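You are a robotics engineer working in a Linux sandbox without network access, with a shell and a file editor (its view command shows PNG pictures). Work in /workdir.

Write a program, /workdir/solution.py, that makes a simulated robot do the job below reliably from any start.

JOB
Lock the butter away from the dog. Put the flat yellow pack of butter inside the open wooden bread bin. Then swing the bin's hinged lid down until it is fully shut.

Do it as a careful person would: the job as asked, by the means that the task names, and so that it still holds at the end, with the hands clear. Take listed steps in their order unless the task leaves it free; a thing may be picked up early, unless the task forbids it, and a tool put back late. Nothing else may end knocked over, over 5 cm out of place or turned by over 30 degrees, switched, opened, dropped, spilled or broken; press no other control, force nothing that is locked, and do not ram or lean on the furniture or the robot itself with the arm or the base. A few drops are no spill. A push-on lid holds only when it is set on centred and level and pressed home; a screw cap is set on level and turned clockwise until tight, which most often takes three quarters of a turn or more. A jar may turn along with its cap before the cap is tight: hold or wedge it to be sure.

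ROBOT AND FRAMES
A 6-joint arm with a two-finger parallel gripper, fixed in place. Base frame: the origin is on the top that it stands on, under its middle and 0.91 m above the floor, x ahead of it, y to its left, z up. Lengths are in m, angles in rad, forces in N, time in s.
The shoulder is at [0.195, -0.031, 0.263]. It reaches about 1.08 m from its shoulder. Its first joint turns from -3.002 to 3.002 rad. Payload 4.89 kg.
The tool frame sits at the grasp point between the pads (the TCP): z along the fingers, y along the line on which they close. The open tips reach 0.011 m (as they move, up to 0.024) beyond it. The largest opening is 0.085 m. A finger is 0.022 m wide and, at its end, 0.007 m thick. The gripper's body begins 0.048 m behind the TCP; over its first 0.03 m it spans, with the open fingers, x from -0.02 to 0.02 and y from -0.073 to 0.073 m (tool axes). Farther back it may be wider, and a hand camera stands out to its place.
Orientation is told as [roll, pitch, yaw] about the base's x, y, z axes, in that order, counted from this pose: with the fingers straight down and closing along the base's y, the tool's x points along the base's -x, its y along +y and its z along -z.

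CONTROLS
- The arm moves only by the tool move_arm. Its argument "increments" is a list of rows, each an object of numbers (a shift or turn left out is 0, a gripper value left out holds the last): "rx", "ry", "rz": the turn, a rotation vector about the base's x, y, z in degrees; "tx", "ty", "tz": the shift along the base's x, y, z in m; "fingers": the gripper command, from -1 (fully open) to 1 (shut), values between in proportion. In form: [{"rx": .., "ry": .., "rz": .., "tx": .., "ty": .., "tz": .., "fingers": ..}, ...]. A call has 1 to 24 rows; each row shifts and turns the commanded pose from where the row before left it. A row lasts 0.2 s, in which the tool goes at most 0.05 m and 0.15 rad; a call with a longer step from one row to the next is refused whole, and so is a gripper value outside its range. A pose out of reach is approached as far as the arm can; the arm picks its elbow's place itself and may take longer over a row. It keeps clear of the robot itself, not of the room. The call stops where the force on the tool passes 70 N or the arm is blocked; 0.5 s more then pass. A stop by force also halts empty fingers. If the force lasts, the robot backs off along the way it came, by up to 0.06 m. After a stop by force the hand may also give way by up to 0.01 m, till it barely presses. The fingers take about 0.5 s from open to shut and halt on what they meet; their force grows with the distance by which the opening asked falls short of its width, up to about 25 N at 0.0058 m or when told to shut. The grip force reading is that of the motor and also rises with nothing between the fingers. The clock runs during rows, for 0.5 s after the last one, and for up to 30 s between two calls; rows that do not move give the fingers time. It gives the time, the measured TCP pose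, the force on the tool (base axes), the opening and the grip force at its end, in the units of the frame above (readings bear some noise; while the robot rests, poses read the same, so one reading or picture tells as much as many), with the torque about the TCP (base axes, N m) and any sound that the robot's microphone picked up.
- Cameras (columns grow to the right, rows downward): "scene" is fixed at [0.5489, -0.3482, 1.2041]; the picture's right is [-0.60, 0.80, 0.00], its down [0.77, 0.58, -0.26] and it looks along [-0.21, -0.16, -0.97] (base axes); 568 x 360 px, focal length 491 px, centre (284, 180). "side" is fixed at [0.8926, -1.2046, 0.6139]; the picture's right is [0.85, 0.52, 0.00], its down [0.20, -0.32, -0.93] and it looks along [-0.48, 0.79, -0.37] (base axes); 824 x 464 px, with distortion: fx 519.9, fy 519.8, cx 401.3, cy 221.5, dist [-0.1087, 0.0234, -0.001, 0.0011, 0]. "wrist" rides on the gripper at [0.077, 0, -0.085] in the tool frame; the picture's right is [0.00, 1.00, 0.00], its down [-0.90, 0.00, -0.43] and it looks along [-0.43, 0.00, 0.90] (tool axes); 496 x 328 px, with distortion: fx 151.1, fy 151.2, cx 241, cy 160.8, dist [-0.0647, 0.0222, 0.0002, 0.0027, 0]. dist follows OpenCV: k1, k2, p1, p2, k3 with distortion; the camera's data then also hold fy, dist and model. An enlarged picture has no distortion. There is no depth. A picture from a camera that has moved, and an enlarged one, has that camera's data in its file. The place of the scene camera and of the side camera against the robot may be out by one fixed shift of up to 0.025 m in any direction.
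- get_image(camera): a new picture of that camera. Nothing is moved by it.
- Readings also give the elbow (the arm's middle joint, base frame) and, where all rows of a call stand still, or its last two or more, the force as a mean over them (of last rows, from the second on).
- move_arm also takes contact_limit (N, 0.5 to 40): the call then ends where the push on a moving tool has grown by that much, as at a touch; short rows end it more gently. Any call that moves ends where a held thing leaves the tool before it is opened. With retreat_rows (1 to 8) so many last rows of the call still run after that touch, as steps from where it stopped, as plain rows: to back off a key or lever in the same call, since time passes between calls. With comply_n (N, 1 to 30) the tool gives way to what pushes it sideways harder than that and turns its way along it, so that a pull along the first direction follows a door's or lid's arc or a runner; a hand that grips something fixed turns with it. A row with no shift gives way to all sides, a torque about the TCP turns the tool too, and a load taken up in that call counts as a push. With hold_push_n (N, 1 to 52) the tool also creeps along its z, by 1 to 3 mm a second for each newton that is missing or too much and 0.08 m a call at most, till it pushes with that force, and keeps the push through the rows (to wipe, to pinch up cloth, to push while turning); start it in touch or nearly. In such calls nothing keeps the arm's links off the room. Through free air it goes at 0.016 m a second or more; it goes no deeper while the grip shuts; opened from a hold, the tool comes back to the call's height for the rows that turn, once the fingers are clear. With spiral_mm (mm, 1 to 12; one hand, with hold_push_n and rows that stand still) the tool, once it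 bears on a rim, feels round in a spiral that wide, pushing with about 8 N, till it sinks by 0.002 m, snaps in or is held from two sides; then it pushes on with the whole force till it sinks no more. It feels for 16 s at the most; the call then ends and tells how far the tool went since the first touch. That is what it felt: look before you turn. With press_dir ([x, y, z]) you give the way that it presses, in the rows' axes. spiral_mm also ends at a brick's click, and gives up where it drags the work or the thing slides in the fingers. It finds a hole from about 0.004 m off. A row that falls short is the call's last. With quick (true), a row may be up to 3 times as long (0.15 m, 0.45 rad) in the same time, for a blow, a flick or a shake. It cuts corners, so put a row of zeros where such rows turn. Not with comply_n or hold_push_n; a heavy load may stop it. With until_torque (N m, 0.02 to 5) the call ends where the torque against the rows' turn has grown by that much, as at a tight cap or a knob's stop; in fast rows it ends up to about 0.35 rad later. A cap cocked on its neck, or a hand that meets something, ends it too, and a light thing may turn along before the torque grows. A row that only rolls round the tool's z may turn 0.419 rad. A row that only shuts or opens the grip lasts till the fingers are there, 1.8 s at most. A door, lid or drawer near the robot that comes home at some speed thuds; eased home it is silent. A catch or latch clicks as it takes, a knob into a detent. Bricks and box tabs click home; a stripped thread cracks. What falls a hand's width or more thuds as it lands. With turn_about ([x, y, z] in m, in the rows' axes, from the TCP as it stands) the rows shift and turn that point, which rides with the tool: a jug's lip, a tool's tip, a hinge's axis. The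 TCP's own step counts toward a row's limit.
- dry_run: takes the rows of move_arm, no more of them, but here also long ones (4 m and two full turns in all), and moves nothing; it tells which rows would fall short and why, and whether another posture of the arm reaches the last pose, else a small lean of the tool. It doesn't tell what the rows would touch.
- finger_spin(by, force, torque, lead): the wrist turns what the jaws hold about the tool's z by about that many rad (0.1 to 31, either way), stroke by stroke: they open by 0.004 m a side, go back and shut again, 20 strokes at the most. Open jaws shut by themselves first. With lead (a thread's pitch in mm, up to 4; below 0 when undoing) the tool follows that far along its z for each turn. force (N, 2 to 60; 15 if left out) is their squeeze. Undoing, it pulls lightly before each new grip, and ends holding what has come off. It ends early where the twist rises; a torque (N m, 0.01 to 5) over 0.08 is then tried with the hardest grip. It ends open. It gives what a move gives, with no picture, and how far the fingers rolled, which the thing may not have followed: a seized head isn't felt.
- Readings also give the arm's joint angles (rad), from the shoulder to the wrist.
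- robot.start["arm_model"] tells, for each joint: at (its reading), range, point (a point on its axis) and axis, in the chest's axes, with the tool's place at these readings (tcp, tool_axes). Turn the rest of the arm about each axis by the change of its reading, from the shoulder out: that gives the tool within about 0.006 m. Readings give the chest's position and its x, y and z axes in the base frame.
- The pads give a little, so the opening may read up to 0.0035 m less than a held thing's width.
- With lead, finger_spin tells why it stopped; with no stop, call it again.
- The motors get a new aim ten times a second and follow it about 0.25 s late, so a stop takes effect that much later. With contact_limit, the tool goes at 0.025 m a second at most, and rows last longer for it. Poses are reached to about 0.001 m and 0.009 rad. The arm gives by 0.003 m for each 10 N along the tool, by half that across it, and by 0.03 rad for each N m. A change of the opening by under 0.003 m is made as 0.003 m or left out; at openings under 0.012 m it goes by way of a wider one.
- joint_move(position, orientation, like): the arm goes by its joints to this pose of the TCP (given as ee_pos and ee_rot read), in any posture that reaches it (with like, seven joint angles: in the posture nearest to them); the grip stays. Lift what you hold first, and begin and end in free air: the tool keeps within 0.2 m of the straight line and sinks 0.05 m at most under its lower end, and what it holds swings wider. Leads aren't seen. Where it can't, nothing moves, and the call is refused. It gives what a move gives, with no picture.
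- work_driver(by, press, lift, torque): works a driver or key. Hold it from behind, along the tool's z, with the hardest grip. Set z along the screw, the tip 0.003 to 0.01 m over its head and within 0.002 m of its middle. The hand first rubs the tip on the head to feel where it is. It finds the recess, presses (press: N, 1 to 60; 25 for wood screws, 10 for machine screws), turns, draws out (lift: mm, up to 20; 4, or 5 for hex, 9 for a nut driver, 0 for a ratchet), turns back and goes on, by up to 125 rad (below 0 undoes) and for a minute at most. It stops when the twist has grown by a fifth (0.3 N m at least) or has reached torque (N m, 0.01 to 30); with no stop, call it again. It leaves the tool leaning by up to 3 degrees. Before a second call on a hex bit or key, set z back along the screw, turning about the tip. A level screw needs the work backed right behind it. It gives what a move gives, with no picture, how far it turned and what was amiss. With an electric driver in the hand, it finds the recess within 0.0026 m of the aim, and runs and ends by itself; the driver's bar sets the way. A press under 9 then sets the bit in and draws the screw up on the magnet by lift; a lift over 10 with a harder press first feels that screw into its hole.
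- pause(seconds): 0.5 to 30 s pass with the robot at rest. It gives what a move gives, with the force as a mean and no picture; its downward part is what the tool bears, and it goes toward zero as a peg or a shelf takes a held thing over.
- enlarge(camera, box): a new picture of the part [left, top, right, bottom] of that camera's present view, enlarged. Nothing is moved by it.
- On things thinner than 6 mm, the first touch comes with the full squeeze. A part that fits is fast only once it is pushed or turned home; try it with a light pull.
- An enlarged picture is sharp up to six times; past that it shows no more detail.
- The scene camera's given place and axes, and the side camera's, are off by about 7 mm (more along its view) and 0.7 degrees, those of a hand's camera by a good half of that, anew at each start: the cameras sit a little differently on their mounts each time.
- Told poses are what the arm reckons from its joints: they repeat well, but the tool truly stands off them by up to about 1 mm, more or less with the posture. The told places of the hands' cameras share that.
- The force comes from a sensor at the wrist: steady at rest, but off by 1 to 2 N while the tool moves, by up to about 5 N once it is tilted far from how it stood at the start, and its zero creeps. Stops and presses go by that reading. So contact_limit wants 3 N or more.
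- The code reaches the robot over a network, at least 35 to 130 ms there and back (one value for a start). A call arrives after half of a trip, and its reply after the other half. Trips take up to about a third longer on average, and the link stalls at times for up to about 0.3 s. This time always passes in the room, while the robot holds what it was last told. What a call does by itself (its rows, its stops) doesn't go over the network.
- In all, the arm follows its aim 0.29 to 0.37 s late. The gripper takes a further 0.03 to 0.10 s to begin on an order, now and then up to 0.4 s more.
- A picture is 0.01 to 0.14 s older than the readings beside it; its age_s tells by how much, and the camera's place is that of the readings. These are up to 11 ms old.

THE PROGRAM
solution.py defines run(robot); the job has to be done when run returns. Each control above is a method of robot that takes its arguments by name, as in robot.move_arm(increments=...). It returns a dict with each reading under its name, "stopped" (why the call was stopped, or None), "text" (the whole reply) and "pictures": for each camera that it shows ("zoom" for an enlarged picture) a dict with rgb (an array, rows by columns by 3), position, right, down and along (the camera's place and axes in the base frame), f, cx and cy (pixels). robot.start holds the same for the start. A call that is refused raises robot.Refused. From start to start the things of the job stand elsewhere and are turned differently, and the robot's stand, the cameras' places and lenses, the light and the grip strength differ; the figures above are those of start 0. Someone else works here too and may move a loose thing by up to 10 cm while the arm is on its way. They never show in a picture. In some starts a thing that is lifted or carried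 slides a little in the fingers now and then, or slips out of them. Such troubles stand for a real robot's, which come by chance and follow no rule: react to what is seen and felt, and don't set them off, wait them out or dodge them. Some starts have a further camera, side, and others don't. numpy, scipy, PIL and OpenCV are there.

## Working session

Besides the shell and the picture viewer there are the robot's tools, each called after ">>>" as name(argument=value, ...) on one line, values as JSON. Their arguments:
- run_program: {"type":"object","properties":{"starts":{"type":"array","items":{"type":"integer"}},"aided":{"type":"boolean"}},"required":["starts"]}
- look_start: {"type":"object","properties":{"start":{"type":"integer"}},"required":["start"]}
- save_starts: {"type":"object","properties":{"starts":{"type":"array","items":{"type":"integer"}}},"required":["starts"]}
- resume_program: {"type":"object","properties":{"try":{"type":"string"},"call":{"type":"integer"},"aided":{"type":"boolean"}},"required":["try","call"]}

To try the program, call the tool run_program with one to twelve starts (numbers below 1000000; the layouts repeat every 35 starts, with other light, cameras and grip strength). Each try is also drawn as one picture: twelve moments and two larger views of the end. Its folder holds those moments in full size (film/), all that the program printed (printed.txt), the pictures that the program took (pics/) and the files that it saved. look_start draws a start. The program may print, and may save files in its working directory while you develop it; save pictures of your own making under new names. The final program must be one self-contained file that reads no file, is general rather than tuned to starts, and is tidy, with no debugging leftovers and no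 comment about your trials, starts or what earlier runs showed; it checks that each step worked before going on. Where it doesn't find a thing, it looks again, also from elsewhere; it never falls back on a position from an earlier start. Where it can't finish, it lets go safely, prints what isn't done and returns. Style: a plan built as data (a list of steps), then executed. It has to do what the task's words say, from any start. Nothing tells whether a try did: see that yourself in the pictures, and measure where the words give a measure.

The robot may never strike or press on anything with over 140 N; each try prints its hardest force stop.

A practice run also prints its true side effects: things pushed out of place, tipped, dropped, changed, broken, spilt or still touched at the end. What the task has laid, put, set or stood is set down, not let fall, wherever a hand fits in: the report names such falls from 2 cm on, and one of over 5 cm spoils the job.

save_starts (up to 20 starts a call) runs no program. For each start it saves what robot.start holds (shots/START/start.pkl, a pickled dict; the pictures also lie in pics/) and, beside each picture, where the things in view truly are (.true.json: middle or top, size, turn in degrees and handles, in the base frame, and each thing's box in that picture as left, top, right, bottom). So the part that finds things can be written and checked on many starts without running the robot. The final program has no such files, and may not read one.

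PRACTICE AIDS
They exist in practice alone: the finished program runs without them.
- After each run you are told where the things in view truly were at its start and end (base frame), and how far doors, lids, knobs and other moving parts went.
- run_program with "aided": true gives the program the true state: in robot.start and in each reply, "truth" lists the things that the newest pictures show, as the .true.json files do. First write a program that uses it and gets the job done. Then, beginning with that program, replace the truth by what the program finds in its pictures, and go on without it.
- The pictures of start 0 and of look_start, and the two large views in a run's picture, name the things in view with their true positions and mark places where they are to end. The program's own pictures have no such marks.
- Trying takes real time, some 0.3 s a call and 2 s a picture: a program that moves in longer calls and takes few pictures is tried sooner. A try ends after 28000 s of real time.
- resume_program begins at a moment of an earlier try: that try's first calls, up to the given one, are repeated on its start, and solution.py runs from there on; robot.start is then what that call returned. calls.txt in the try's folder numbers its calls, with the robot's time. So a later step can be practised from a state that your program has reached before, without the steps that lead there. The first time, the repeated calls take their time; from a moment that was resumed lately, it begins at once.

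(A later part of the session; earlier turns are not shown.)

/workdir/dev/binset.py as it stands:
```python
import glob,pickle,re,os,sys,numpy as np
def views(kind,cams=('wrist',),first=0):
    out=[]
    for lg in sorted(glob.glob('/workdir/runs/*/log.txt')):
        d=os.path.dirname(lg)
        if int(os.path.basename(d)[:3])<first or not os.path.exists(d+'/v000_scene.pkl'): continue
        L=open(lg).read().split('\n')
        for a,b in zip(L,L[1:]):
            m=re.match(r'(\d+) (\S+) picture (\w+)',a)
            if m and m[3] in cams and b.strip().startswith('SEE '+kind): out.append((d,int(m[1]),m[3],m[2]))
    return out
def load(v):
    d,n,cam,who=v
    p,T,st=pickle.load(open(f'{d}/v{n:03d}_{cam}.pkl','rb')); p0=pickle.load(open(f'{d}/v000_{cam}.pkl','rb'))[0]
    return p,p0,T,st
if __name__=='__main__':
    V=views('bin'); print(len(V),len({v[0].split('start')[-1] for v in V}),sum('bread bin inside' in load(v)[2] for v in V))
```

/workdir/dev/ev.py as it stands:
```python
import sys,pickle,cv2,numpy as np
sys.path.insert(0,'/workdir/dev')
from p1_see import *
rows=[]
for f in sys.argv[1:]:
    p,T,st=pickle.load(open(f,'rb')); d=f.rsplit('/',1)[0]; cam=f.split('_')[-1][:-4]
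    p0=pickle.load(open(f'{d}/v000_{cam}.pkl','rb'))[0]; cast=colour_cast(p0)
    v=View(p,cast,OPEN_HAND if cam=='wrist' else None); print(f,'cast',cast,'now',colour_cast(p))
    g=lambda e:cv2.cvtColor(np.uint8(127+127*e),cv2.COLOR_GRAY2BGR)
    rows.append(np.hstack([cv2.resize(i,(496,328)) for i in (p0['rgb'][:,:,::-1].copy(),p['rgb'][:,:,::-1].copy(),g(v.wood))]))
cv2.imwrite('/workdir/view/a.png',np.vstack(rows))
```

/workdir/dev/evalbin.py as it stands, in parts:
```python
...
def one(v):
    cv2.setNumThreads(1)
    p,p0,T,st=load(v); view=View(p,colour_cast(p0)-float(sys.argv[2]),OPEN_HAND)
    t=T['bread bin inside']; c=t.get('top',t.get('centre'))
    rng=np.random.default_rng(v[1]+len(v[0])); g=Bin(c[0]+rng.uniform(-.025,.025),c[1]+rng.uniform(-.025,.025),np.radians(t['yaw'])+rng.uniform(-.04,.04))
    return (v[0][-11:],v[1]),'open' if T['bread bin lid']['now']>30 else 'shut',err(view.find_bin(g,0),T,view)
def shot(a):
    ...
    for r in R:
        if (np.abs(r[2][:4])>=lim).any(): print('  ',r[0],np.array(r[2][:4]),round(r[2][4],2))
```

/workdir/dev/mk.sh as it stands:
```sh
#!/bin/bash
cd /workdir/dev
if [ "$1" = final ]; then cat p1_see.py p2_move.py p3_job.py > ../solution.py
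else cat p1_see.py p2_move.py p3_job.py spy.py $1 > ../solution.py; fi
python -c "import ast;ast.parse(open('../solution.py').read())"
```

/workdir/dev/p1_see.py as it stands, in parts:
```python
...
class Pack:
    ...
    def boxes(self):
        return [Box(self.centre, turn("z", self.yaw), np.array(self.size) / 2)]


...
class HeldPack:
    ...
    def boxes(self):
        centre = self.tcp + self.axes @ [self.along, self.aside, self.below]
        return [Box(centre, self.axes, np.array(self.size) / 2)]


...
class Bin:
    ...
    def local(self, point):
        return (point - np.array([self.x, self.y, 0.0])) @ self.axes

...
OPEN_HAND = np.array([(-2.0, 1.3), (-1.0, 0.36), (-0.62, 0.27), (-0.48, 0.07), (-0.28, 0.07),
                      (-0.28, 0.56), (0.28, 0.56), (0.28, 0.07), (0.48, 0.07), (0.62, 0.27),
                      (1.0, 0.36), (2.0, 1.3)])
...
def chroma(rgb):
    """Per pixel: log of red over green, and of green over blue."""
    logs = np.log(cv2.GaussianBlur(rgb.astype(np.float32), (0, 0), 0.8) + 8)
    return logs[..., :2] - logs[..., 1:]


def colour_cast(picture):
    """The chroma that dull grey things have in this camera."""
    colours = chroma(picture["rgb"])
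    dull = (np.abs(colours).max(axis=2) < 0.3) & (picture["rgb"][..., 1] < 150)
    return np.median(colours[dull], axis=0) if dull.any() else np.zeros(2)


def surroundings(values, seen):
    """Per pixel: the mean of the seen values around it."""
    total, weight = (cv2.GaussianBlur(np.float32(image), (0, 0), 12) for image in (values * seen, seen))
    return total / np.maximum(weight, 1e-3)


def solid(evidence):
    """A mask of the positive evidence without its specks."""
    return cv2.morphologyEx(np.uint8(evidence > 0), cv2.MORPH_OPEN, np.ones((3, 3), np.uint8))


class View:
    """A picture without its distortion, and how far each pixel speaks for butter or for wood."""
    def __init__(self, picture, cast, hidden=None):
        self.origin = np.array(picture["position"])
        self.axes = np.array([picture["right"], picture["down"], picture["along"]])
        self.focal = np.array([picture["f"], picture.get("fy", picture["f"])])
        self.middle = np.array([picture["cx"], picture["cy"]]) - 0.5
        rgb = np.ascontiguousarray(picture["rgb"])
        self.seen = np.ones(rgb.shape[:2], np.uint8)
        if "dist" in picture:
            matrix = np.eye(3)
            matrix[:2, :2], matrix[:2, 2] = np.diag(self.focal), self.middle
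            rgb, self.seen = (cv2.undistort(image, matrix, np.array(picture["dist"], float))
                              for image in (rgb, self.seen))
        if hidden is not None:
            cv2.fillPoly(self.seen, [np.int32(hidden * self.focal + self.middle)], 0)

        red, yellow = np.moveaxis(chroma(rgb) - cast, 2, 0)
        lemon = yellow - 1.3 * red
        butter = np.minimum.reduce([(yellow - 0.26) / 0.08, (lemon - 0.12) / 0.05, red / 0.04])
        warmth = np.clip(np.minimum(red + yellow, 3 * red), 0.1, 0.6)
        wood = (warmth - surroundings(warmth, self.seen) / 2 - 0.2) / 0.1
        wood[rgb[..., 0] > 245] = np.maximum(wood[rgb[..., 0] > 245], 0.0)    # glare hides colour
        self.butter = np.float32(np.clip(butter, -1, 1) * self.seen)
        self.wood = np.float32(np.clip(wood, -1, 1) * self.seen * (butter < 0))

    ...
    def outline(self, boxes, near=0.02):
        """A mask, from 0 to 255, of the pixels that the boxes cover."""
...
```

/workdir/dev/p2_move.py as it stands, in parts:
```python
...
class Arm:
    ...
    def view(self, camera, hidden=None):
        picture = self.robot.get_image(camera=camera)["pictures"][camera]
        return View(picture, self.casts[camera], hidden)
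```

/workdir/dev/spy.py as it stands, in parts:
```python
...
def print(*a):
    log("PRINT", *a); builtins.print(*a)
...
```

>>> run_program(starts=[5,23,24,25,27,30,32], aided=true)

```text
start 5: the program ran to its end; ended at 80 s after 47 calls; force stops 0; side effects: none; picture: runs/022_start5/film.png
truly, at the start (base frame, m): salted butter box middle [0.223, -0.511, 0.023], turned -177.0 degrees; bread bin inside top [0.63, -0.643, 0.012], turned -45.0 degrees; bread bin lid middle [0.689, -0.583, 0.253], turned to 80.0 degrees (shut 0.0, open 88.0); spray trigger middle [0.65, -0.311, 0.213], turned to -0.0 degrees (shut 0.0, open 22.0); lavender stalk middle [0.732, -0.233, 0.314], turned -46.0 degrees; red ribbon bow middle [0.678, -0.22, 0.235], turned -45.0 degrees
truly, at the end (base frame, m): salted butter box middle [0.611, -0.639, 0.047], turned 135.0 degrees; bread bin lid middle [0.628, -0.644, 0.138], turned to -0.0 degrees (shut 0.0, open 88.0); spray trigger middle [0.65, -0.311, 0.213], turned to -0.0 degrees (shut 0.0, open 22.0); lavender stalk middle [0.732, -0.233, 0.314], turned -46.0 degrees; red ribbon bow middle [0.678, -0.22, 0.235], turned -45.0 degrees; kitchen spray bottle middle [0.674, -0.334, 0.134], turned -45.0 degrees; white brush pot middle [0.75, -0.212, 0.263], turned -45.0 degrees; succulent tray middle [0.798, -0.324, 0.239], turned -45.0 degrees; short lavender stalk middle [0.753, -0.194, 0.297], turned -45.0 degrees; black paint brush middle [0.766, -0.201, 0.301], turned -48.0 degrees; bin liner roll middle [0.534, -0.285, 0.028], turned -77.0 degrees
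truly, parts that move: bread bin lid turns from 0 (shut) to 88 (open) degrees: 80 at the start, -0 to 80 on the way, -0 at the end; spray trigger turns from 0 (shut) to 22 (open) degrees: -0 at the start, -0 to -0 on the way, -0 at the end; soap plunger slides from 0 (shut) to 14 (open) mm: -0 at the start, -0 to -0 on the way, -0 at the end; left cupboard right door turns from 0 (shut) to 100 (open) degrees: 0 at the start, 0 to 0 on the way, 0 at the end; window top drawer slides from 0 (shut) to 420 (open) mm: 0 at the start, 0 to 0 on the way, 0 at the end; window second drawer slides from 0 (shut) to 420 (open) mm: 0 at the start, 0 to 0 on the way, 0 at the end
Done: the butter is in the bread bin and the lid is shut.

start 23: the program ran to its end; ended at 78 s after 48 calls; force stops 0; side effects: none; picture: runs/022_start23/film.png
truly, at the start (base frame, m): salted butter box middle [0.207, -0.421, 0.023], turned 168.0 degrees; bread bin inside top [0.629, -0.643, 0.012], turned -45.0 degrees; bread bin lid middle [0.689, -0.584, 0.253], turned to 80.0 degrees (shut 0.0, open 88.0)
truly, at the end (base frame, m): salted butter box middle [0.619, -0.641, 0.047], turned 135.0 degrees; bread bin lid middle [0.628, -0.645, 0.138], turned to -0.0 degrees (shut 0.0, open 88.0); spray trigger middle [0.65, -0.311, 0.213], turned to -0.0 degrees (shut 0.0, open 22.0); lavender stalk middle [0.732, -0.233, 0.314], turned -46.0 degrees; succulent tray middle [0.798, -0.324, 0.239], turned -45.0 degrees; red ribbon bow middle [0.678, -0.22, 0.235], turned -45.0 degrees; kitchen spray bottle middle [0.674, -0.334, 0.134], turned -45.0 degrees; bread bin middle [0.629, -0.643, 0.065], turned -45.0 degrees; slice of bread middle [0.576, -0.591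, 0.018]; white brush pot middle [0.75, -0.212, 0.263], turned -45.0 degrees; plant food dropper bottle middle [0.877, -0.354, 0.265], turned -45.0 degrees; short lavender stalk middle [0.753, -0.195, 0.297], turned -45.0 degrees; black paint brush middle [0.766, -0.201, 0.301], turned -48.0 degrees; white ginger jar middle [0.841, -0.236, 0.293], turned -45.0 degrees
truly, parts that move: bread bin lid turns from 0 (shut) to 88 (open) degrees: 80 at the start, -0 to 80 on the way, -0 at the end; spray trigger turns from 0 (shut) to 22 (open) degrees: -0 at the start, -0 to -0 on the way, -0 at the end; soap plunger slides from 0 (shut) to 14 (open) mm: -0 at the start, -0 to -0 on the way, -0 at the end; left cupboard right door turns from 0 (shut) to 100 (open) degrees: 0 at the start, 0 to 0 on the way, 0 at the end; window second drawer slides from 0 (shut) to 420 (open) mm: 0 at the start, 0 to 0 on the way, 0 at the end
Done: the butter is in the bread bin and the lid is shut.

start 24: the program ran to its end; ended at 83 s after 48 calls; force stops 0; side effects: none; picture: runs/022_start24/film.png
truly, at the start (base frame, m): salted butter box middle [0.312, -0.542, 0.023], turned -116.0 degrees; bread bin inside top [0.665, -0.608, 0.012], turned -45.0 degrees; bread bin lid middle [0.725, -0.548, 0.253], turned to 80.0 degrees (shut 0.0, open 88.0); lavender stalk middle [0.768, -0.197, 0.314], turned -46.0 degrees; red ribbon bow middle [0.714, -0.184, 0.235], turned -45.0 degrees; short lavender stalk middle [0.788, -0.159, 0.297], turned -45.0 degrees; black paint brush middle [0.802, -0.166, 0.301], turned -48.0 degrees; extractor wall switch middle [0.425, 0.113, 0.174], turned to -9.0 degrees (shut -9.0, open 9.0); spray trigger middle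 [0.686, -0.275, 0.213], turned to -0.0 degrees (shut 0.0, open 22.0); white brush pot middle [0.785, -0.176, 0.263], turned -45.0 degrees
truly, at the end (base frame, m): salted butter box middle [0.655, -0.606, 0.047], turned -45.0 degrees; bread bin lid middle [0.664, -0.609, 0.138], turned to -0.0 degrees (shut 0.0, open 88.0); spray trigger middle [0.686, -0.275, 0.213], turned to -0.0 degrees (shut 0.0, open 22.0); lavender stalk middle [0.768, -0.197, 0.314], turned -46.0 degrees; succulent tray middle [0.833, -0.288, 0.239], turned -45.0 degrees; red ribbon bow middle [0.714, -0.184, 0.235], turned -45.0 degrees; kitchen spray bottle middle [0.709, -0.299, 0.134], turned -45.0 degrees; bread bin middle [0.665, -0.608, 0.065], turned -45.0 degrees; slice of bread middle [0.611, -0.556, 0.019]; plant food dropper bottle middle [0.912, -0.318, 0.265], turned -45.0 degrees; white brush pot middle [0.785, -0.176, 0.263], turned -45.0 degrees; short lavender stalk middle [0.788, -0.159, 0.297], turned -45.0 degrees; black paint brush middle [0.802, -0.166, 0.301], turned -48.0 degrees; white ginger jar middle [0.877, -0.2, 0.293], turned -45.0 degrees; soap plunger middle [0.93, -0.513, 0.151], slid to -0.0 (shut 0.0, open 0.014)
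truly, parts that move: bread bin lid turns from 0 (shut) to 88 (open) degrees: 80 at the start, -0 to 80 on the way, -0 at the end; extractor wall switch turns from -9 (shut) to 9 (open) degrees: -9 at the start, -9 to -9 on the way, -9 at the end; spray trigger turns from 0 (shut) to 22 (open) degrees: -0 at the start, -0 to -0 on the way, -0 at the end; soap plunger slides from 0 (shut) to 14 (open) mm: -0 at the start, -0 to -0 on the way, -0 at the end; left cupboard right door turns from 0 (shut) to 100 (open) degrees: 0 at the start, 0 to 0 on the way, 0 at the end; window top drawer slides from 0 (shut) to 420 (open) mm: 0 at the start, 0 to 0 on the way, 0 at the end; window second drawer slides from 0 (shut) to 420 (open) mm: 0 at the start, 0 to 0 on the way, 0 at the end
Done: the butter is in the bread bin and the lid is shut.

start 25: the program ran to its end; ended at 79 s after 42 calls; force stops 0; side effects: none; picture: runs/022_start25/film.png
truly, at the start (base frame, m): salted butter box middle [0.412, -0.41, 0.023], turned -72.0 degrees; bread bin inside top [0.629, -0.643, 0.012], turned -45.0 degrees; bread bin lid middle [0.689, -0.584, 0.253], turned to 80.0 degrees (shut 0.0, open 88.0)
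truly, at the end (base frame, m): salted butter box middle [0.618, -0.639, 0.047], turned -45.0 degrees; bread bin inside top [0.629, -0.643, 0.012], turned -45.0 degrees; bread bin lid middle [0.628, -0.645, 0.138], turned to -0.0 degrees (shut 0.0, open 88.0); spray trigger middle [0.65, -0.311, 0.213], turned to -0.0 degrees (shut 0.0, open 22.0); lavender stalk middle [0.732, -0.233, 0.314], turned -46.0 degrees; succulent tray middle [0.798, -0.324, 0.239], turned -45.0 degrees; red ribbon bow middle [0.678, -0.22, 0.235], turned -45.0 degrees; kitchen spray bottle middle [0.674, -0.334, 0.134], turned -45.0 degrees; bread bin middle [0.629, -0.643, 0.065], turned -45.0 degrees; slice of bread middle [0.576, -0.591, 0.019]; white brush pot middle [0.75, -0.212, 0.263], turned -45.0 degrees; plant food dropper bottle middle [0.877, -0.354, 0.265], turned -45.0 degrees; short lavender stalk middle [0.753, -0.195, 0.297], turned -45.0 degrees; black paint brush middle [0.766, -0.201, 0.301], turned -48.0 degrees; white ginger jar middle [0.841, -0.236, 0.293], turned -45.0 degrees
truly, parts that move: bread bin lid turns from 0 (shut) to 88 (open) degrees: 80 at the start, -0 to 80 on the way, -0 at the end; soap plunger slides from 0 (shut) to 14 (open) mm: -0 at the start, -0 to -0 on the way, -0 at the end; spray trigger turns from 0 (shut) to 22 (open) degrees: -0 at the start, -0 to -0 on the way, -0 at the end
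Done: the butter is in the bread bin and the lid is shut.

start 27: the program ran to its end; ended at 113 s after 75 calls; force stops 0; side effects: none; picture: runs/022_start27/film.png
truly, at the start (base frame, m): salted butter box middle [0.377, -0.258, 0.023], turned 117.0 degrees; bread bin inside top [0.665, -0.608, 0.012], turned -45.0 degrees; bread bin lid middle [0.725, -0.548, 0.253], turned to 80.0 degrees (shut 0.0, open 88.0); lavender stalk middle [0.768, -0.197, 0.314], turned -46.0 degrees; red ribbon bow middle [0.714, -0.184, 0.235], turned -45.0 degrees; short lavender stalk middle [0.788, -0.159, 0.297], turned -45.0 degrees; extractor wall switch middle [0.425, 0.113, 0.174], turned to -9.0 degrees (shut -9.0, open 9.0); spray trigger middle [0.686, -0.275, 0.213], turned to -0.0 degrees (shut 0.0, open 22.0); black paint brush middle [0.802, -0.166, 0.301], turned -48.0 degrees; white brush pot middle [0.785, -0.176, 0.263], turned -45.0 degrees
truly, at the end (base frame, m): salted butter box middle [0.658, -0.6, 0.047], turned 136.0 degrees; bread bin inside top [0.665, -0.608, 0.012], turned -45.0 degrees; bread bin lid middle [0.664, -0.609, 0.138], turned to -0.0 degrees (shut 0.0, open 88.0); spray trigger middle [0.686, -0.275, 0.213], turned to -0.0 degrees (shut 0.0, open 22.0); bread bin middle [0.665, -0.608, 0.065], turned -45.0 degrees; slice of bread middle [0.611, -0.556, 0.019]; lavender stalk middle [0.768, -0.197, 0.314], turned -46.0 degrees; succulent tray middle [0.833, -0.288, 0.239], turned -45.0 degrees; kitchen spray bottle middle [0.709, -0.299, 0.134], turned -45.0 degrees; slice of bread middle [0.707, -0.651, 0.019]; red ribbon bow middle [0.714, -0.184, 0.235], turned -45.0 degrees
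truly, parts that move: bread bin lid turns from 0 (shut) to 88 (open) degrees: 80 at the start, -0 to 80 on the way, -0 at the end; extractor wall switch turns from -9 (shut) to 9 (open) degrees: -9 at the start, -9 to -9 on the way, -9 at the end; spray trigger turns from 0 (shut) to 22 (open) degrees: -0 at the start, -0 to -0 on the way, -0 at the end; soap plunger slides from 0 (shut) to 14 (open) mm: -0 at the start, -0 to -0 on the way, -0 at the end
Could not see that the lid is shut: the hand's camera does not show the bin where it was seen.
Could not measure the lid: the hand's camera does not show the bin where it was seen.
Could not measure the lid: the hand's camera does not show the bin where it was seen.
Could not measure the lid: the hand's camera does not show the bin where it was seen.
Not done: the butter is in the bread bin, but the lid is not shut.

start 30: the program ran to its end; ended at 82 s after 45 calls; force stops 0; side effects: none; picture: runs/022_start30/film.png
truly, at the start (base frame, m): salted butter box middle [0.298, -0.482, 0.023], turned -141.0 degrees; bread bin inside top [0.665, -0.679, 0.012], turned -45.0 degrees; bread bin lid middle [0.724, -0.619, 0.253], turned to 80.0 degrees (shut 0.0, open 88.0); lavender stalk middle [0.768, -0.268, 0.314], turned -46.0 degrees; red ribbon bow middle [0.713, -0.255, 0.235], turned -45.0 degrees; short lavender stalk middle [0.788, -0.23, 0.297], turned -45.0 degrees; black paint brush middle [0.801, -0.237, 0.301], turned -48.0 degrees; white brush pot middle [0.785, -0.247, 0.263], turned -45.0 degrees
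truly, at the end (base frame, m): salted butter box middle [0.659, -0.672, 0.047], turned 136.0 degrees; bread bin inside top [0.665, -0.679, 0.012], turned -45.0 degrees; bread bin lid middle [0.663, -0.68, 0.138], turned to -0.0 degrees (shut 0.0, open 88.0); spray trigger middle [0.686, -0.346, 0.213], turned to -0.0 degrees (shut 0.0, open 22.0); lavender stalk middle [0.768, -0.268, 0.314], turned -46.0 degrees; succulent tray middle [0.833, -0.359, 0.239], turned -45.0 degrees; red ribbon bow middle [0.713, -0.255, 0.235], turned -45.0 degrees; kitchen spray bottle middle [0.709, -0.37, 0.134], turned -45.0 degrees; bread bin middle [0.665, -0.679, 0.065], turned -45.0 degrees; slice of bread middle [0.611, -0.627, 0.019]; white brush pot middle [0.785, -0.247, 0.263], turned -45.0 degrees; plant food dropper bottle middle [0.912, -0.389, 0.265], turned -45.0 degrees; short lavender stalk middle [0.788, -0.23, 0.297], turned -45.0 degrees; black paint brush middle [0.801, -0.237, 0.301], turned -48.0 degrees; white ginger jar middle [0.877, -0.272, 0.293], turned -45.0 degrees; soap plunger middle [0.93, -0.584, 0.151], slid to -0.0 (shut 0.0, open 0.014)
truly, parts that move: bread bin lid turns from 0 (shut) to 88 (open) degrees: 80 at the start, -0 to 80 on the way, -0 at the end; spray trigger turns from 0 (shut) to 22 (open) degrees: -0 at the start, -0 to -0 on the way, -0 at the end; left cupboard right door turns from 0 (shut) to 100 (open) degrees: 0 at the start, 0 to 0 on the way, 0 at the end; soap plunger slides from 0 (shut) to 14 (open) mm: -0 at the start, -0 to -0 on the way, -0 at the end; window top drawer slides from 0 (shut) to 420 (open) mm: 0 at the start, 0 to 0 on the way, 0 at the end
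Done: the butter is in the bread bin and the lid is shut.

start 32: the program ran to its end; ended at 243 s after 230 calls; force stops 0; side effects: none; picture: runs/022_start32/film.png
truly, at the start (base frame, m): salted butter box middle [0.267, -0.504, 0.023], turned 172.0 degrees; bread bin inside top [0.594, -0.608, 0.012], turned -45.0 degrees; bread bin lid middle [0.654, -0.548, 0.253], turned to 80.0 degrees (shut 0.0, open 88.0); lavender stalk middle [0.697, -0.197, 0.314], turned -46.0 degrees; short lavender stalk middle [0.718, -0.159, 0.297], turned -45.0 degrees; black paint brush middle [0.731, -0.166, 0.301], turned -48.0 degrees; red ribbon bow middle [0.643, -0.184, 0.235], turned -45.0 degrees; white brush pot middle [0.714, -0.176, 0.263], turned -45.0 degrees
truly, at the end (base frame, m): salted butter box middle [0.361, -0.407, 0.023], turned 130.0 degrees; bread bin inside top [0.594, -0.608, 0.012], turned -45.0 degrees; bread bin lid middle [0.654, -0.548, 0.253], turned to 80.0 degrees (shut 0.0, open 88.0); bin liner roll middle [0.499, -0.25, 0.028], turned -77.0 degrees; slice of bread middle [0.541, -0.556, 0.019]; kitchen spray bottle middle [0.639, -0.299, 0.134], turned -45.0 degrees; bread bin middle [0.594, -0.608, 0.065], turned -45.0 degrees; pink measuring cup middle [0.46, -0.106, 0.024], turned -45.0 degrees; red ribbon bow middle [0.643, -0.184, 0.235], turned -45.0 degrees; slice of bread middle [0.636, -0.651, 0.019]; lavender stalk middle [0.697, -0.197, 0.314], turned -46.0 degrees; succulent tray middle [0.762, -0.288, 0.239], turned -45.0 degrees; white brush pot middle [0.714, -0.176, 0.263], turned -45.0 degrees
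truly, parts that move: bread bin lid turns from 0 (shut) to 88 (open) degrees: 80 at the start, 80 to 80 on the way, 80 at the end; spray trigger turns from 0 (shut) to 22 (open) degrees: -0 at the start, -0 to -0 on the way, -0 at the end; left cupboard right door turns from 0 (shut) to 100 (open) degrees: 0 at the start, 0 to 0 on the way, 0 at the end; window top drawer slides from 0 (shut) to 420 (open) mm: 0 at the start, 0 to 0 on the way, 0 at the end; soap plunger slides from 0 (shut) to 14 (open) mm: -0 at the start, -0 to -0 on the way, -0 at the end; extractor wall switch turns from -9 (shut) to 9 (open) degrees: -9 at the start, -9 to -9 on the way, -9 at the end
Could not lay the pack into the bin: stopped in row 5: the held thing left the tool.
Could not carry the pack to the bin: stopped in row 5: the held thing left the tool.
Could not lift the pack: stopped in row 4: the held thing left the tool.
Could not lift the pack: stopped in row 4: the held thing left the tool.
Could not lift the pack: stopped in row 4: the held thing left the tool.
Could not carry the pack to the bin: stopped in row 7: the held thing left the tool.
Could not line up over the pack: the pack is no longer under the hand.
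Could not line up over the pack: the pack is no longer under the hand.
Could not lift the pack: the pack has slid too far out of the fingers.
Could not free the hand: stopped in row 1: the held thing left the tool.
Could not line up over the pack: the pack is no longer under the hand.
Could not line up over the pack: the pack is no longer under the hand.
Could not line up over the pack: the pack is no longer under the hand.
Could not line up over the pack: the pack is no longer under the hand.
Not done: the butter is not in the bread bin, and the lid is not shut.
```

```bash
cd /workdir; python3 dev/summ.py 022 | cut -c1-1300 | sed 's/| [a-z].*//' | grep -E '^(27|32|5|23) '; grep -B1 -A1 -E "SEE" runs/022_start32/log.txt | grep -E "SEE|picture" | paste - - | cut -c1-130 | tail -42 | grep -v scene; grep -B1 "SEE bin" runs/022_start27/log.txt | head -14 | cut -c1-100
```

```text
5 t 80 elbow 0.07 end (-0.016,-0.011,0.047) tilt 0 lid -0.0 touch [0.1701] | 23:put_in slide [0, 1, 6] tilt 4 | Done
23 t 78 elbow -0.01 end (-0.008,-0.006,0.047) tilt 1 lid -0.0 touch [0.1701] | 9:line_up moved (-0.455,-0.141,0.023)->(-0.396,-0.167,0.023); 12:line_up moved (-0.396,-0.167,0.023)->(-0.377,-0.175,0.023); 24:carry slide [1, 0, 12] tilt 4; 26:put_in slide [0, 1, 6] tilt 8 | Done
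27 t 113 elbow 0.07 end (-0.011,0.001,0.047) tilt 0 lid -0.0 touch [0.1699] |  
32 t 243 elbow 0.10 end (-0.307,-0.023,0.023) tilt 0 lid 80.0 touch [] | 21:put_in SLIP hand (-0.161,-0.029,0.185) pack (-0.226,-0.028,0.023) tilt 0; 35 drag-touch [0.0, -0.5, -0.0]; 37:make_room moved (-0.226,-0.028,0.022)->(-0.365,-0.027,0.022); 38:make_room moved (-0.365,-0.027,0.022)->(-0.435,-0.026,0.022); 57:carry SLIP hand (-0.344,-0.027,0.152) pack (-0.392,-0.025,0.023) tilt 0; 78:lift SLIP hand (-0.389,-0.024,0.096) pack (-0.390,-0.024,0.023) tilt 0; 96:lift SLIP hand (-0.388,-0.023,0.095) pack (-0.388,-0.023,0.023) tilt 0; 114:lift SLIP hand (-0.385,-0.022,0.095) pack (-0.389,-0.021,0.023) tilt 0; 134:carry SLIP hand (-0.291,-0.028,0.186) pack (-0.306,-0.028,0.023) tilt 0; 182:free_hand moved (-0.307,-0.027,0.029)->(-0.307,-0.023,0.023); 182:free_hand SLIP hand (-0.303,-0.027,0.095) pack (-0.307,-0.023,0.023) tilt 0 
95 see_held picture wrist	  SEE held along 4.4 aside 0.4 below -4.0
101 find_pack picture wrist	  SEE pack 0.3040 -0.3449 yaw -53.2 match 0.85 h 0.045 foot 0.0 ERR -3.4 3.8 -1.2
105 line_up picture wrist	  SEE pack 0.3067 -0.3535 yaw 127.4 match 0.91 h 0.045 foot 0.0 ERR -5.0 -0.9 -0.6
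108 line_up picture wrist	  SEE pack 0.3060 -0.3514 yaw 127.4 match 0.92 h 0.045 foot 0.0 ERR -2.9 -1.5 -0.6
113 see_held picture wrist	  SEE held along 4.9 aside 0.5 below -3.1
119 find_pack picture wrist	  SEE pack 0.3051 -0.3436 yaw 127.2 match 0.85 h 0.045 foot 0.0 ERR 2.8 -3.5 -0.8
123 line_up picture wrist	  SEE pack 0.3082 -0.3518 yaw 126.8 match 0.92 h 0.045 foot 0.0 ERR -5.5 -1.1 -1.2
126 line_up picture wrist	  SEE pack 0.3062 -0.3498 yaw 126.5 match 0.92 h 0.045 foot 0.0 ERR -2.8 -0.7 -1.5
131 see_held picture wrist	  SEE held along 3.0 aside 0.3 below -2.9
133 see_held picture wrist	  SEE held along 3.0 aside 0.1 below -3.3
138 measure_bin picture wrist	  SEE bin 0.5973 -0.6054 yaw 314.5 match 0.89 lid 80.0 ERR 0.4 4.2 -0.5
141 find_pack picture wrist	  SEE pack 0.3599 -0.4068 yaw 129.4 match 0.89 h 0.045 foot 0.0 ERR 2.0 -4.2 -1.6
145 line_up picture wrist	  SEE pack 0.3624 -0.4148 yaw 130.5 match 0.92 h 0.045 foot 0.0 ERR -5.8 -0.9 -0.5
148 line_up picture wrist	  SEE pack 0.8303 -0.2787 yaw 157.4 match 0.94 h 0.045 foot 0.0 ERR -385.0 -304.0 26.4
154 find_pack picture wrist	  SEE pack 0.3587 -0.4058 yaw -49.7 match 0.88 h 0.045 foot 0.0 ERR -3.5 3.9 -0.7
158 line_up picture wrist	  SEE pack 0.3630 -0.4150 yaw 130.9 match 0.92 h 0.045 foot 0.0 ERR -6.2 -1.2 -0.1
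161 line_up picture wrist	  SEE pack 0.8290 -0.2786 yaw 157.7 match 0.94 h 0.045 foot 0.0 ERR -385.4 -301.4 26.7
167 find_pack picture wrist	  SEE pack 0.3584 -0.4059 yaw 130.6 match 0.89 h 0.045 foot 0.0 ERR 3.6 -3.6 -0.4
171 line_up picture wrist	  SEE pack 0.3634 -0.4144 yaw 130.8 match 0.92 h 0.045 foot 0.0 ERR -6.2 -1.9 -0.2
174 line_up picture wrist	  SEE pack 0.3612 -0.4124 yaw 130.7 match 0.92 h 0.045 foot 0.0 ERR -3.1 -1.5 -0.3
179 see_held picture wrist	  SEE held along 4.5 aside 0.1 below -3.9
181 see_held picture wrist	  SEE held along 4.3 aside 3.8 below 65.2
185 find_pack picture wrist	  SEE pack 0.3609 -0.4021 yaw 129.8 match 0.89 h 0.045 foot 0.0 ERR 3.8 -3.0 -0.2
189 line_up picture wrist	  SEE pack 0.8194 -0.3160 yaw 108.2 match 0.86 h 0.045 foot 0.0 ERR -56.3 -463.9 -21.8
194 find_pack picture wrist	  SEE pack 0.3611 -0.4028 yaw 129.7 match 0.89 h 0.045 foot 0.0 ERR 3.2 -2.8 -0.3
198 line_up picture wrist	  SEE pack 0.3656 -0.4107 yaw 129.6 match 0.92 h 0.045 foot 0.0 ERR -5.8 -1.1 -0.4
201 line_up picture wrist	  SEE pack 0.8279 -0.2816 yaw 157.5 match 0.93 h 0.045 foot 0.0 ERR -383.4 -294.5 27.5
207 find_pack picture wrist	  SEE pack 0.3612 -0.4017 yaw 128.4 match 0.89 h 0.045 foot 0.0 ERR 4.0 -3.4 -1.6
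211 line_up picture wrist	  SEE pack 0.3655 -0.4111 yaw 129.6 match 0.92 h 0.045 foot 0.0 ERR -6.0 -0.9 -0.4
214 line_up picture wrist	  SEE pack 0.8285 -0.2806 yaw 157.0 match 0.94 h 0.045 foot 0.0 ERR -380.8 -299.1 27.0
220 find_pack picture wrist	  SEE pack 0.3612 -0.4019 yaw 129.8 match 0.88 h 0.045 foot 0.0 ERR 3.8 -3.5 -0.2
224 line_up picture wrist	  SEE pack 0.3653 -0.4112 yaw 130.1 match 0.92 h 0.045 foot 0.0 ERR -5.9 -0.6 0.1
227 line_up picture wrist	  SEE pack 0.8254 -0.2811 yaw 157.4 match 0.93 h 0.045 foot 0.0 ERR -380.3 -294.8 27.4
1 views_for_bin picture scene
  SEE bin 0.6522 -0.5754 yaw 315.1 match 0.75 lid 80.0 ERR -32.0 14.1 0.1
--
3 measure_bin picture wrist
  SEE bin 0.6702 -0.6062 yaw 315.7 match 0.78 lid 78.5 ERR 2.5 4.9 0.7
--
37 measure_bin picture wrist
  SEE bin 0.6683 -0.6047 yaw 315.5 match 0.84 lid 78.6 ERR 0.0 4.6 0.5
--
45 measure_bin picture wrist
  SEE bin None
  SEE bin None
--
47 measure_bin picture wrist
```

```bash
cd /workdir; sed -n '/^179 /,/^189 /p' runs/022_start32/log.txt | cut -c1-210; python3 dev/ev.py runs/022_start27/v003_wrist.pkl runs/022_start27/v045_wrist.pkl runs/022_start27/v001_scene.pkl
```

```text
179 see_held picture wrist
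  SEE held along 4.5 aside 0.1 below -3.9
180 lift move_ 4 t 197.7 [0.361, -0.4123, 0.0955] [-0.0, 0.0, -0.86] F [0.7, 0.0, 0.0] w 0.0656 B [0.358, -0.41, 0.029] 131.0 tilt 10 lid 80.0
181 see_held picture wrist
  SEE held along 4.3 aside 3.8 below 65.2
PRINT Could not lift the pack: the pack has slid too far out of the fingers.
182 free_hand move_ 6 t 198.3 [0.3609, -0.4127, 0.0946] [-0.0, 0.0, -0.86] F [0.2, 0.5, 0.0] w 0.0 B [0.361, -0.407, 0.023] 130.0 tilt 0 lid 80.0 stopped in row 1: the held thing left the tool
PRINT Could not free the hand: stopped in row 1: the held thing left the tool.
183 places_for_pack picture scene
  SEE pack 0.3874 -0.4519 yaw 105.0 match 0.52 h 0.11 foot 0.0 ERR -50.2 -13.8 -25.0
184 find_pack move_ 13 t 201.8 [0.3872, -0.4518, 0.4196] [-0.0, -0.0, -0.8] F [0.0, 0.4, -0.2] w 0.0 B [0.361, -0.407, 0.023] 130.0 tilt 0 lid 80.0
185 find_pack picture wrist
  SEE pack 0.3609 -0.4021 yaw 129.8 match 0.89 h 0.045 foot 0.0 ERR 3.8 -3.0 -0.2
188 line_up move_ 13 t 205.4 [0.3609, -0.4032, 0.0955] [0.0, 0.0, -0.87] F [-0.1, 0.5, 0.6] w 0.0 B [0.361, -0.407, 0.023] 130.0 tilt 0 lid 80.0
189 line_up picture wrist
runs/022_start27/v003_wrist.pkl cast [-0.05994713  0.11354458] now [-0.04196668  0.12222099]
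runs/022_start27/v045_wrist.pkl cast [-0.05994713  0.11354458] now [-0.03547239  0.12887144]
runs/022_start27/v001_scene.pkl cast [-0.09578323  0.0711267 ] now [-0.09600043  0.07136726]
```

View /workdir/view/a.png

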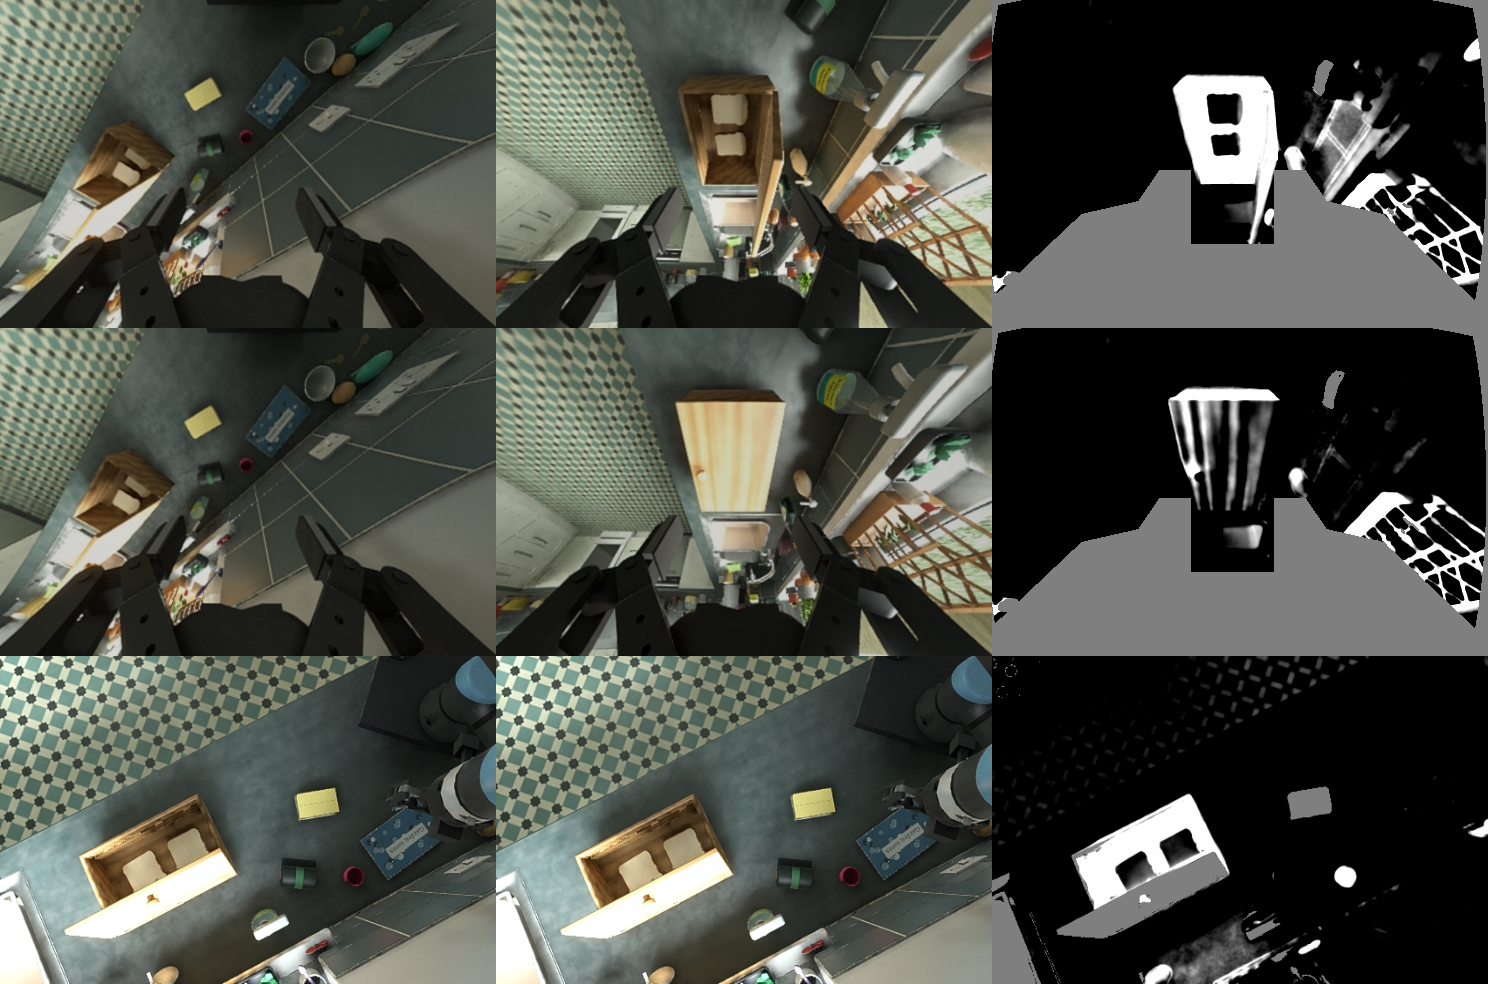

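```bash
cd /workdir/dev; cat > scat.py <<'E'
import numpy as np,cv2
from p1_see import *
from binset import *
def undist(p):
    m=np.array([[p['f'],0,p['cx']-.5],[0,p.get('fy',p['f']),p['cy']-.5],[0,0,1]]); return cv2.undistort(np.ascontiguousarray(p['rgb']),m,np.array(p['dist'],float)) if 'dist' in p else p['rgb']
H={k:np.zeros((120,128)) for k in('in','out','outB')}
for v in views('bin',first=12):
    p,p0,T,st=load(v); cast=colour_cast(p0); view=View(p,cast,OPEN_HAND)
    t=T['bread bin inside']; c=t['top']; tb=Bin(c[0],c[1],np.radians(t['yaw']),np.radians(T['bread bin lid']['now']))
    rgb=undist(p); red,yel=np.moveaxis(chroma(rgb)-cast,2,0); w=np.minimum(red+yel,3*red)
    m=np.uint8(view.outline(tb.boxes())>127); K=lambda k:np.ones((k,k),np.uint8); ok=(view.seen>0)&(view.butter<0)
    inn=(cv2.erode(m,K(9))>cv2.erode(m,K(23)))&ok; out=(cv2.dilate(m,K(27))>cv2.dilate(m,K(9)))&ok
    isB=tb.local(np.array(st['ee_pos']))[1]>-0.025 or tb.lid<0.1
    for k,s in(('in',inn),('outB' if isB else 'out',out)):
        H[k]=np.maximum(H[k],np.histogram2d(w[s],rgb[...,0][s],bins=(120,128),range=((-0.2,1.0),(0,256)))[0]/s.sum())
ims=[]
for k in H:
    im=cv2.applyColorMap(np.uint8(np.clip(np.log1p(H[k]*3000)*60,0,255))[::-1],cv2.COLORMAP_INFERNO); im=cv2.resize(im,None,fx=4,fy=4,interpolation=cv2.INTER_NEAREST)
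    for y in np.arange(0,1,.2): cv2.line(im,(0,int((1-y)*400)),(512,int((1-y)*400)),(90,160,90)); cv2.putText(im,'%.1f'%y,(2,int((1-y)*400)),0,.4,(255,255,255))
    for x in range(50,256,50): cv2.line(im,(2*x,0),(2*x,480),(90,160,90)); cv2.putText(im,str(x),(2*x-25,475),0,.4,(255,255,255))
    cv2.putText(im,k,(40,20),0,.6,(255,255,255)); ims.append(im)
cv2.imwrite('/workdir/view/a.png',np.hstack(ims))
E
python3 scat.py
```

```text
(no output)
```

View /workdir/view/a.png

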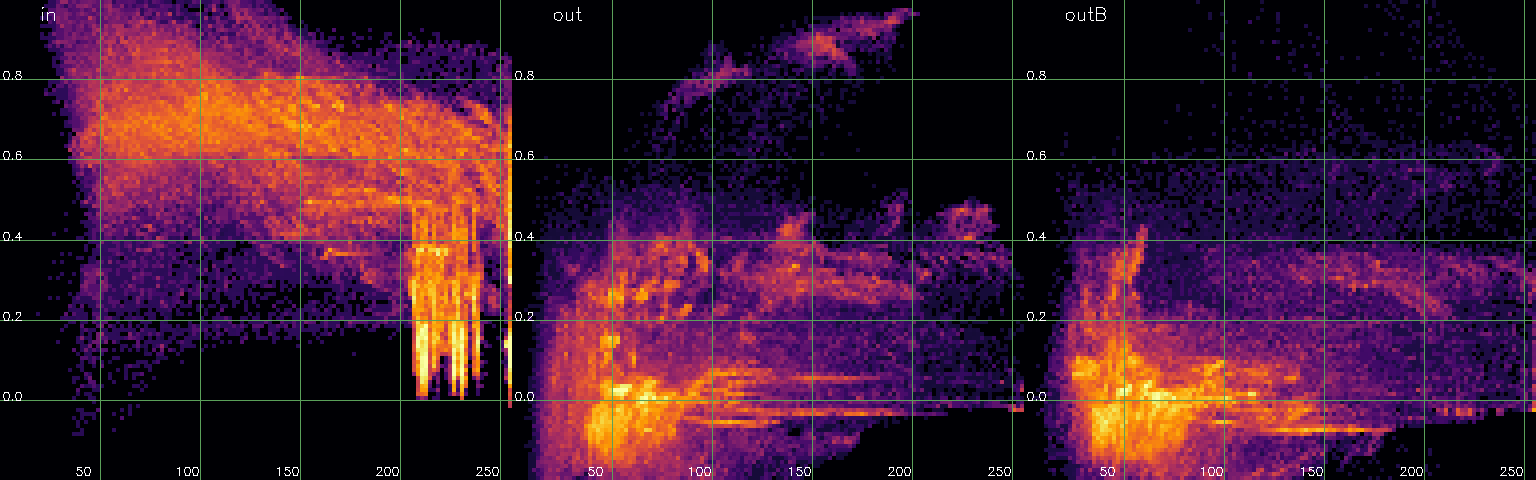

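```bash
cd /workdir/dev; python3 - <<'E'
s=open('p1_see.py').read()
a=s.index("        warmth = np.clip(np.minimum"); b=s.index("        self.butter = np.float32")
s=s[:a]+'''        warmth = np.minimum(red + yellow, 3 * red)
        wood = (warmth - np.interp(rgb[..., 0], (150, 205), (0.38, 0.2))) / 0.1
        wood = np.where(rgb[..., 0] > 200, np.maximum(wood, 0.2), wood)     # glare hides colour
'''+s[b:]
a=s.index("def surroundings"); b=s.index("def solid")
s=s[:a]+s[b:]
open('p1_see.py','w').write(s)
s=open('evalbin.py').read()
s=s.replace("""'open' if T['bread bin lid']['now']>30 else 'shut',""","""('open' if T['bread bin lid']['now']>30 else 'shut')+('B' if g.local(np.array(st['ee_pos']))[1]-g.local(np.array(c))[1]>-0.025 else 'A'),""")
s=s.replace("        if (np.abs(r[2][:4])>=lim).any(): print('  ',r[0],","        if (np.abs(r[2][:4])>=lim).any() and r[1]!='openA': print('  ',r[0],r[1],")
open('evalbin.py','w').write(s)
E
for c in 0 0.04 -0.04; do python3 evalbin.py 13 $c; done; python3 evalbin.py scene; python3 evalbin.py side
```

```text
openA 97 mean [ 1.5  1.5  0.3 -0.9] sd [2.7 3.5 0.3 1.2] max [6.7 9.  0.9 3.1] match [0.87, 0.87, 0.95]
openB 28 mean [ 3.4 -0.2 -0.1 -0.1] sd [3.  4.3 0.6 0.8] max [9.5 7.1 1.3 2. ] match [0.79, 0.87, 0.93]
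shutA 37 mean [ 3.1 -2.3  0.2  0.1] sd [3.4 2.5 0.3 0.4] max [9.1 6.9 0.7 2.6] match [0.94, 0.96, 0.97]
shutB 13 mean [ 2.3 -3.1  0.1  0. ] sd [2.4 2.4 0.3 0. ] max [7.9 7.9 0.6 0. ] match [0.92, 0.92, 0.96]
   ('020_start11', 44) shutA [ 6.8 -1.1  0.6 46.7] 0.89
   ('020_start14', 43) shutA [ -1.1 -10.1   0.1  39.9] 0.89
   ('/022_start5', 47) shutB [ 0.6 -9.6 -0.7 54.7] 0.88
openA 81 mean [ 0.4  0.6  0.1 -0.4] sd [2.9 3.3 0.3 1.5] max [8.6 7.2 0.8 5.9] match [0.86, 0.9, 0.94]
openB 25 mean [ 1.9 -1.7 -0.5  0.9] sd [2.9 4.3 0.6 1.5] max [8.4 8.6 1.8 5.3] match [0.85, 0.86, 0.93]
shutA 30 mean [ 1.2 -2.6  0.2  0.3] sd [3.3 2.6 0.2 0.5] max [5.6 6.9 0.6 1.9] match [0.96, 0.97, 0.98]
shutB 9 mean [ 1.3 -2.8  0.2  0.4] sd [3.  2.1 0.3 0.4] max [6.9 6.3 0.6 1.1] match [0.92, 0.94, 0.97]
   ('013_start34', 79) shutA [ 5.3 -4.3  0.2 39.5] 0.9
   ('/015_start3', 71) shutA [ 2.  -6.2  0.  42.2] 0.88
   ('/015_start6', 53) shutA [ 4.6 -3.3 -0.3 40.8] 0.89
   ('016_start19', 42) shutA [ 3.3 -2.1  0.1 43.8] 0.86
   ('016_start21', 48) shutA [-0.2 -1.8  0.6 45.2] 0.88
   ('016_start34', 79) shutA [ 5.  -4.1  0.1 38.9] 0.9
   ('020_start11', 44) shutA [ 6.6 -0.7  0.6 48.4] 0.89
   ('020_start14', 43) shutA [ -2.9 -10.1  -0.2  41. ] 0.88
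   ('/020_start9', 45) shutA [ 8.1 -1.9 -0.8 41.3] 0.88
   ('022_start23', 3) openB [ 0.9  9.3  4.6 -4.6] 0.82
   ('022_start24', 3) openB [ 4.6 13.3  5.  -6.4] 0.83
   ('022_start25', 3) openB [ 0.7  8.8  4.1 -5.4] 0.83
   ('022_start27', 55) shutB [-0.6 -3.3  0.1 55.1] 0.91
   ('022_start27', 63) shutB [-0.3 -2.8  0.1 55.4] 0.91
   ('022_start27', 71) shutB [-0.6 -2.9  0.2 55.3] 0.91
   ('/022_start5', 45) shutB [ -1.4 -13.6   0.3  62.3] 0.8
   ('/022_start5', 47) shutB [-0.8 -8.8 -0.2 54.3] 0.87
openA 96 mean [ 3.4  3.2  0.4 -1.5] sd [3.1 3.5 0.4 1.2] max [9.  8.7 1.3 4.1] match [0.83, 0.83, 0.88]
openB 27 mean [ 4.8  1.5  0.3 -0.5] sd [2.9 4.6 0.6 0.9] max [10.9  7.7  1.9  2.5] match [0.76, 0.84, 0.9]
shutA 39 mean [ 5.  -1.7  0.3  0. ] sd [3.4 2.7 0.3 0.1] max [10.9  7.7  1.2  0.6] match [0.93, 0.94, 0.96]
shutB 13 mean [ 4.5 -2.5 -0.1  0. ] sd [2.2 2.8 0.3 0. ] max [9.8 7.4 0.5 0. ] match [0.92, 0.92, 0.95]
   ('/021_start9', 5) openB [11.5  6.  -0.8 -1.5] 0.89
   ('/022_start5', 47) shutB [ 2.4 -9.8 -0.7 54.7] 0.89
scene 100 mean [ 1.3  0.6 -0.2  0.2] sd [12.  13.2  0.5  0.8] max [30.8 31.7  2.8  2.3] match [0.73, 0.92, 0.98]
side 99 mean [-10.2   5.3  -0.1   0.7] sd [13.5 11.2  0.6  1.2] max [39.6 40.8  2.5  7.3] match [0.88, 0.91, 0.95]
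   (89, 'side') side [999 999  99  99] 0
```

```bash
cd /workdir/dev; python3 - <<'E'
s=open('p1_see.py').read()
a=s.index("        warmth = np.minimum"); b=s.index("        self.butter = np.float32")
s=s[:a]+'''        wood = (np.minimum(red + yellow, 3 * red) - 0.4) / 0.1
        glare = rgb[..., 0] > 0.93 * max(np.percentile(rgb[..., 0], 99.5), 200)
        wood[glare] = np.maximum(wood[glare], 0.05)     # glare hides the colour
'''+s[b:]
open('p1_see.py','w').write(s)
E
for c in 0 0.04 -0.04; do python3 evalbin.py 13 $c; done; python3 evalbin.py scene; python3 evalbin.py side
```

```text
openA 99 mean [ 1.7  2.2  0.4 -1.5] sd [3.  3.6 0.4 1.3] max [7.2 9.5 1.5 4.9] match [0.84, 0.85, 0.95]
openB 28 mean [ 3.7  0.6  0.1 -0.3] sd [3.2 4.1 0.6 0.8] max [10.7  6.4  1.5  2.5] match [0.79, 0.87, 0.95]
shutA 39 mean [ 3.6 -2.3  0.3  0. ] sd [3.4 2.7 0.2 0.2] max [9.6 8.6 0.8 1.2] match [0.92, 0.94, 0.97]
shutB 14 mean [ 2.7 -3.5  0.   0. ] sd [2.3 2.6 0.3 0. ] max [8.2 7.8 0.5 0. ] match [0.93, 0.93, 0.95]
openA 91 mean [ 0.3  0.6  0.2 -0.8] sd [2.8 3.6 0.3 1.3] max [6.1 7.8 1.  3.5] match [0.88, 0.9, 0.94]
openB 27 mean [ 2.2 -1.3 -0.3  0.4] sd [2.9 4.1 0.5 1. ] max [8.4 8.  1.6 3.8] match [0.82, 0.87, 0.94]
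shutA 39 mean [ 2.1 -2.5  0.2  0.2] sd [3.3 2.7 0.2 0.6] max [8.1 8.6 0.6 3.4] match [0.95, 0.96, 0.98]
shutB 14 mean [ 1.  -4.   0.1  0.1] sd [2.6 2.6 0.3 0.2] max [7.7 8.4 0.6 0.9] match [0.9, 0.92, 0.96]
   ('022_start24', 3) openB [ 5.2 12.3  4.9 -6. ] 0.84
openA 97 mean [ 3.3  3.9  0.6 -2.3] sd [3.2 3.5 0.4 1.4] max [9.1 9.7 1.6 5.9] match [0.81, 0.81, 0.85]
openB 24 mean [ 4.9  2.4  0.5 -1. ] sd [3.2 4.1 0.5 0.9] max [10.9  8.6  1.9  3. ] match [0.81, 0.81, 0.86]
shutA 38 mean [ 5.4 -1.5  0.4  0. ] sd [3.4 2.7 0.3 0. ] max [10.4  7.5  1.   0. ] match [0.78, 0.89, 0.95]
shutB 14 mean [ 4.8 -3.  -0.3  0. ] sd [2.1 3.1 0.3 0. ] max [10.   8.2  0.8  0.1] match [0.91, 0.91, 0.94]
   ('/020_start9', 45) shutA [11.8  0.6 -0.1  0. ] 0.95
   ('021_start23', 7) openB [4.5 0.4 2.  0.1] 0.84
   ('/021_start9', 7) openB [11.3  6.5  0.7 -1.4] 0.87
   ('022_start27', 3) openB [ 6.   9.9  2.3 -1.4] 0.75
   ('022_start27', 37) openB [ 4.  10.5  2.2 -1.3] 0.82
scene 100 mean [ 1.1  0.7 -0.2  0.1] sd [12.  13.2  0.6  0.8] max [31.1 32.2  3.4  1.9] match [0.71, 0.87, 0.97]
side 100 mean [-9.9  5.5 -0.1  0.4] sd [13.9 11.2  0.5  1.1] max [39.6 40.9  1.5  5.3] match [0.88, 0.9, 0.94]
```

```bash
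cd /workdir/dev; cat > x_img.py <<'E'

def run(robot):
    r = robot.get_image(camera="wrist"); print(list(r), r["text"])
    r = robot.pause(seconds=0.5); print(list(r))
E
./mk.sh x_img.py
```

```text
(no output)
```

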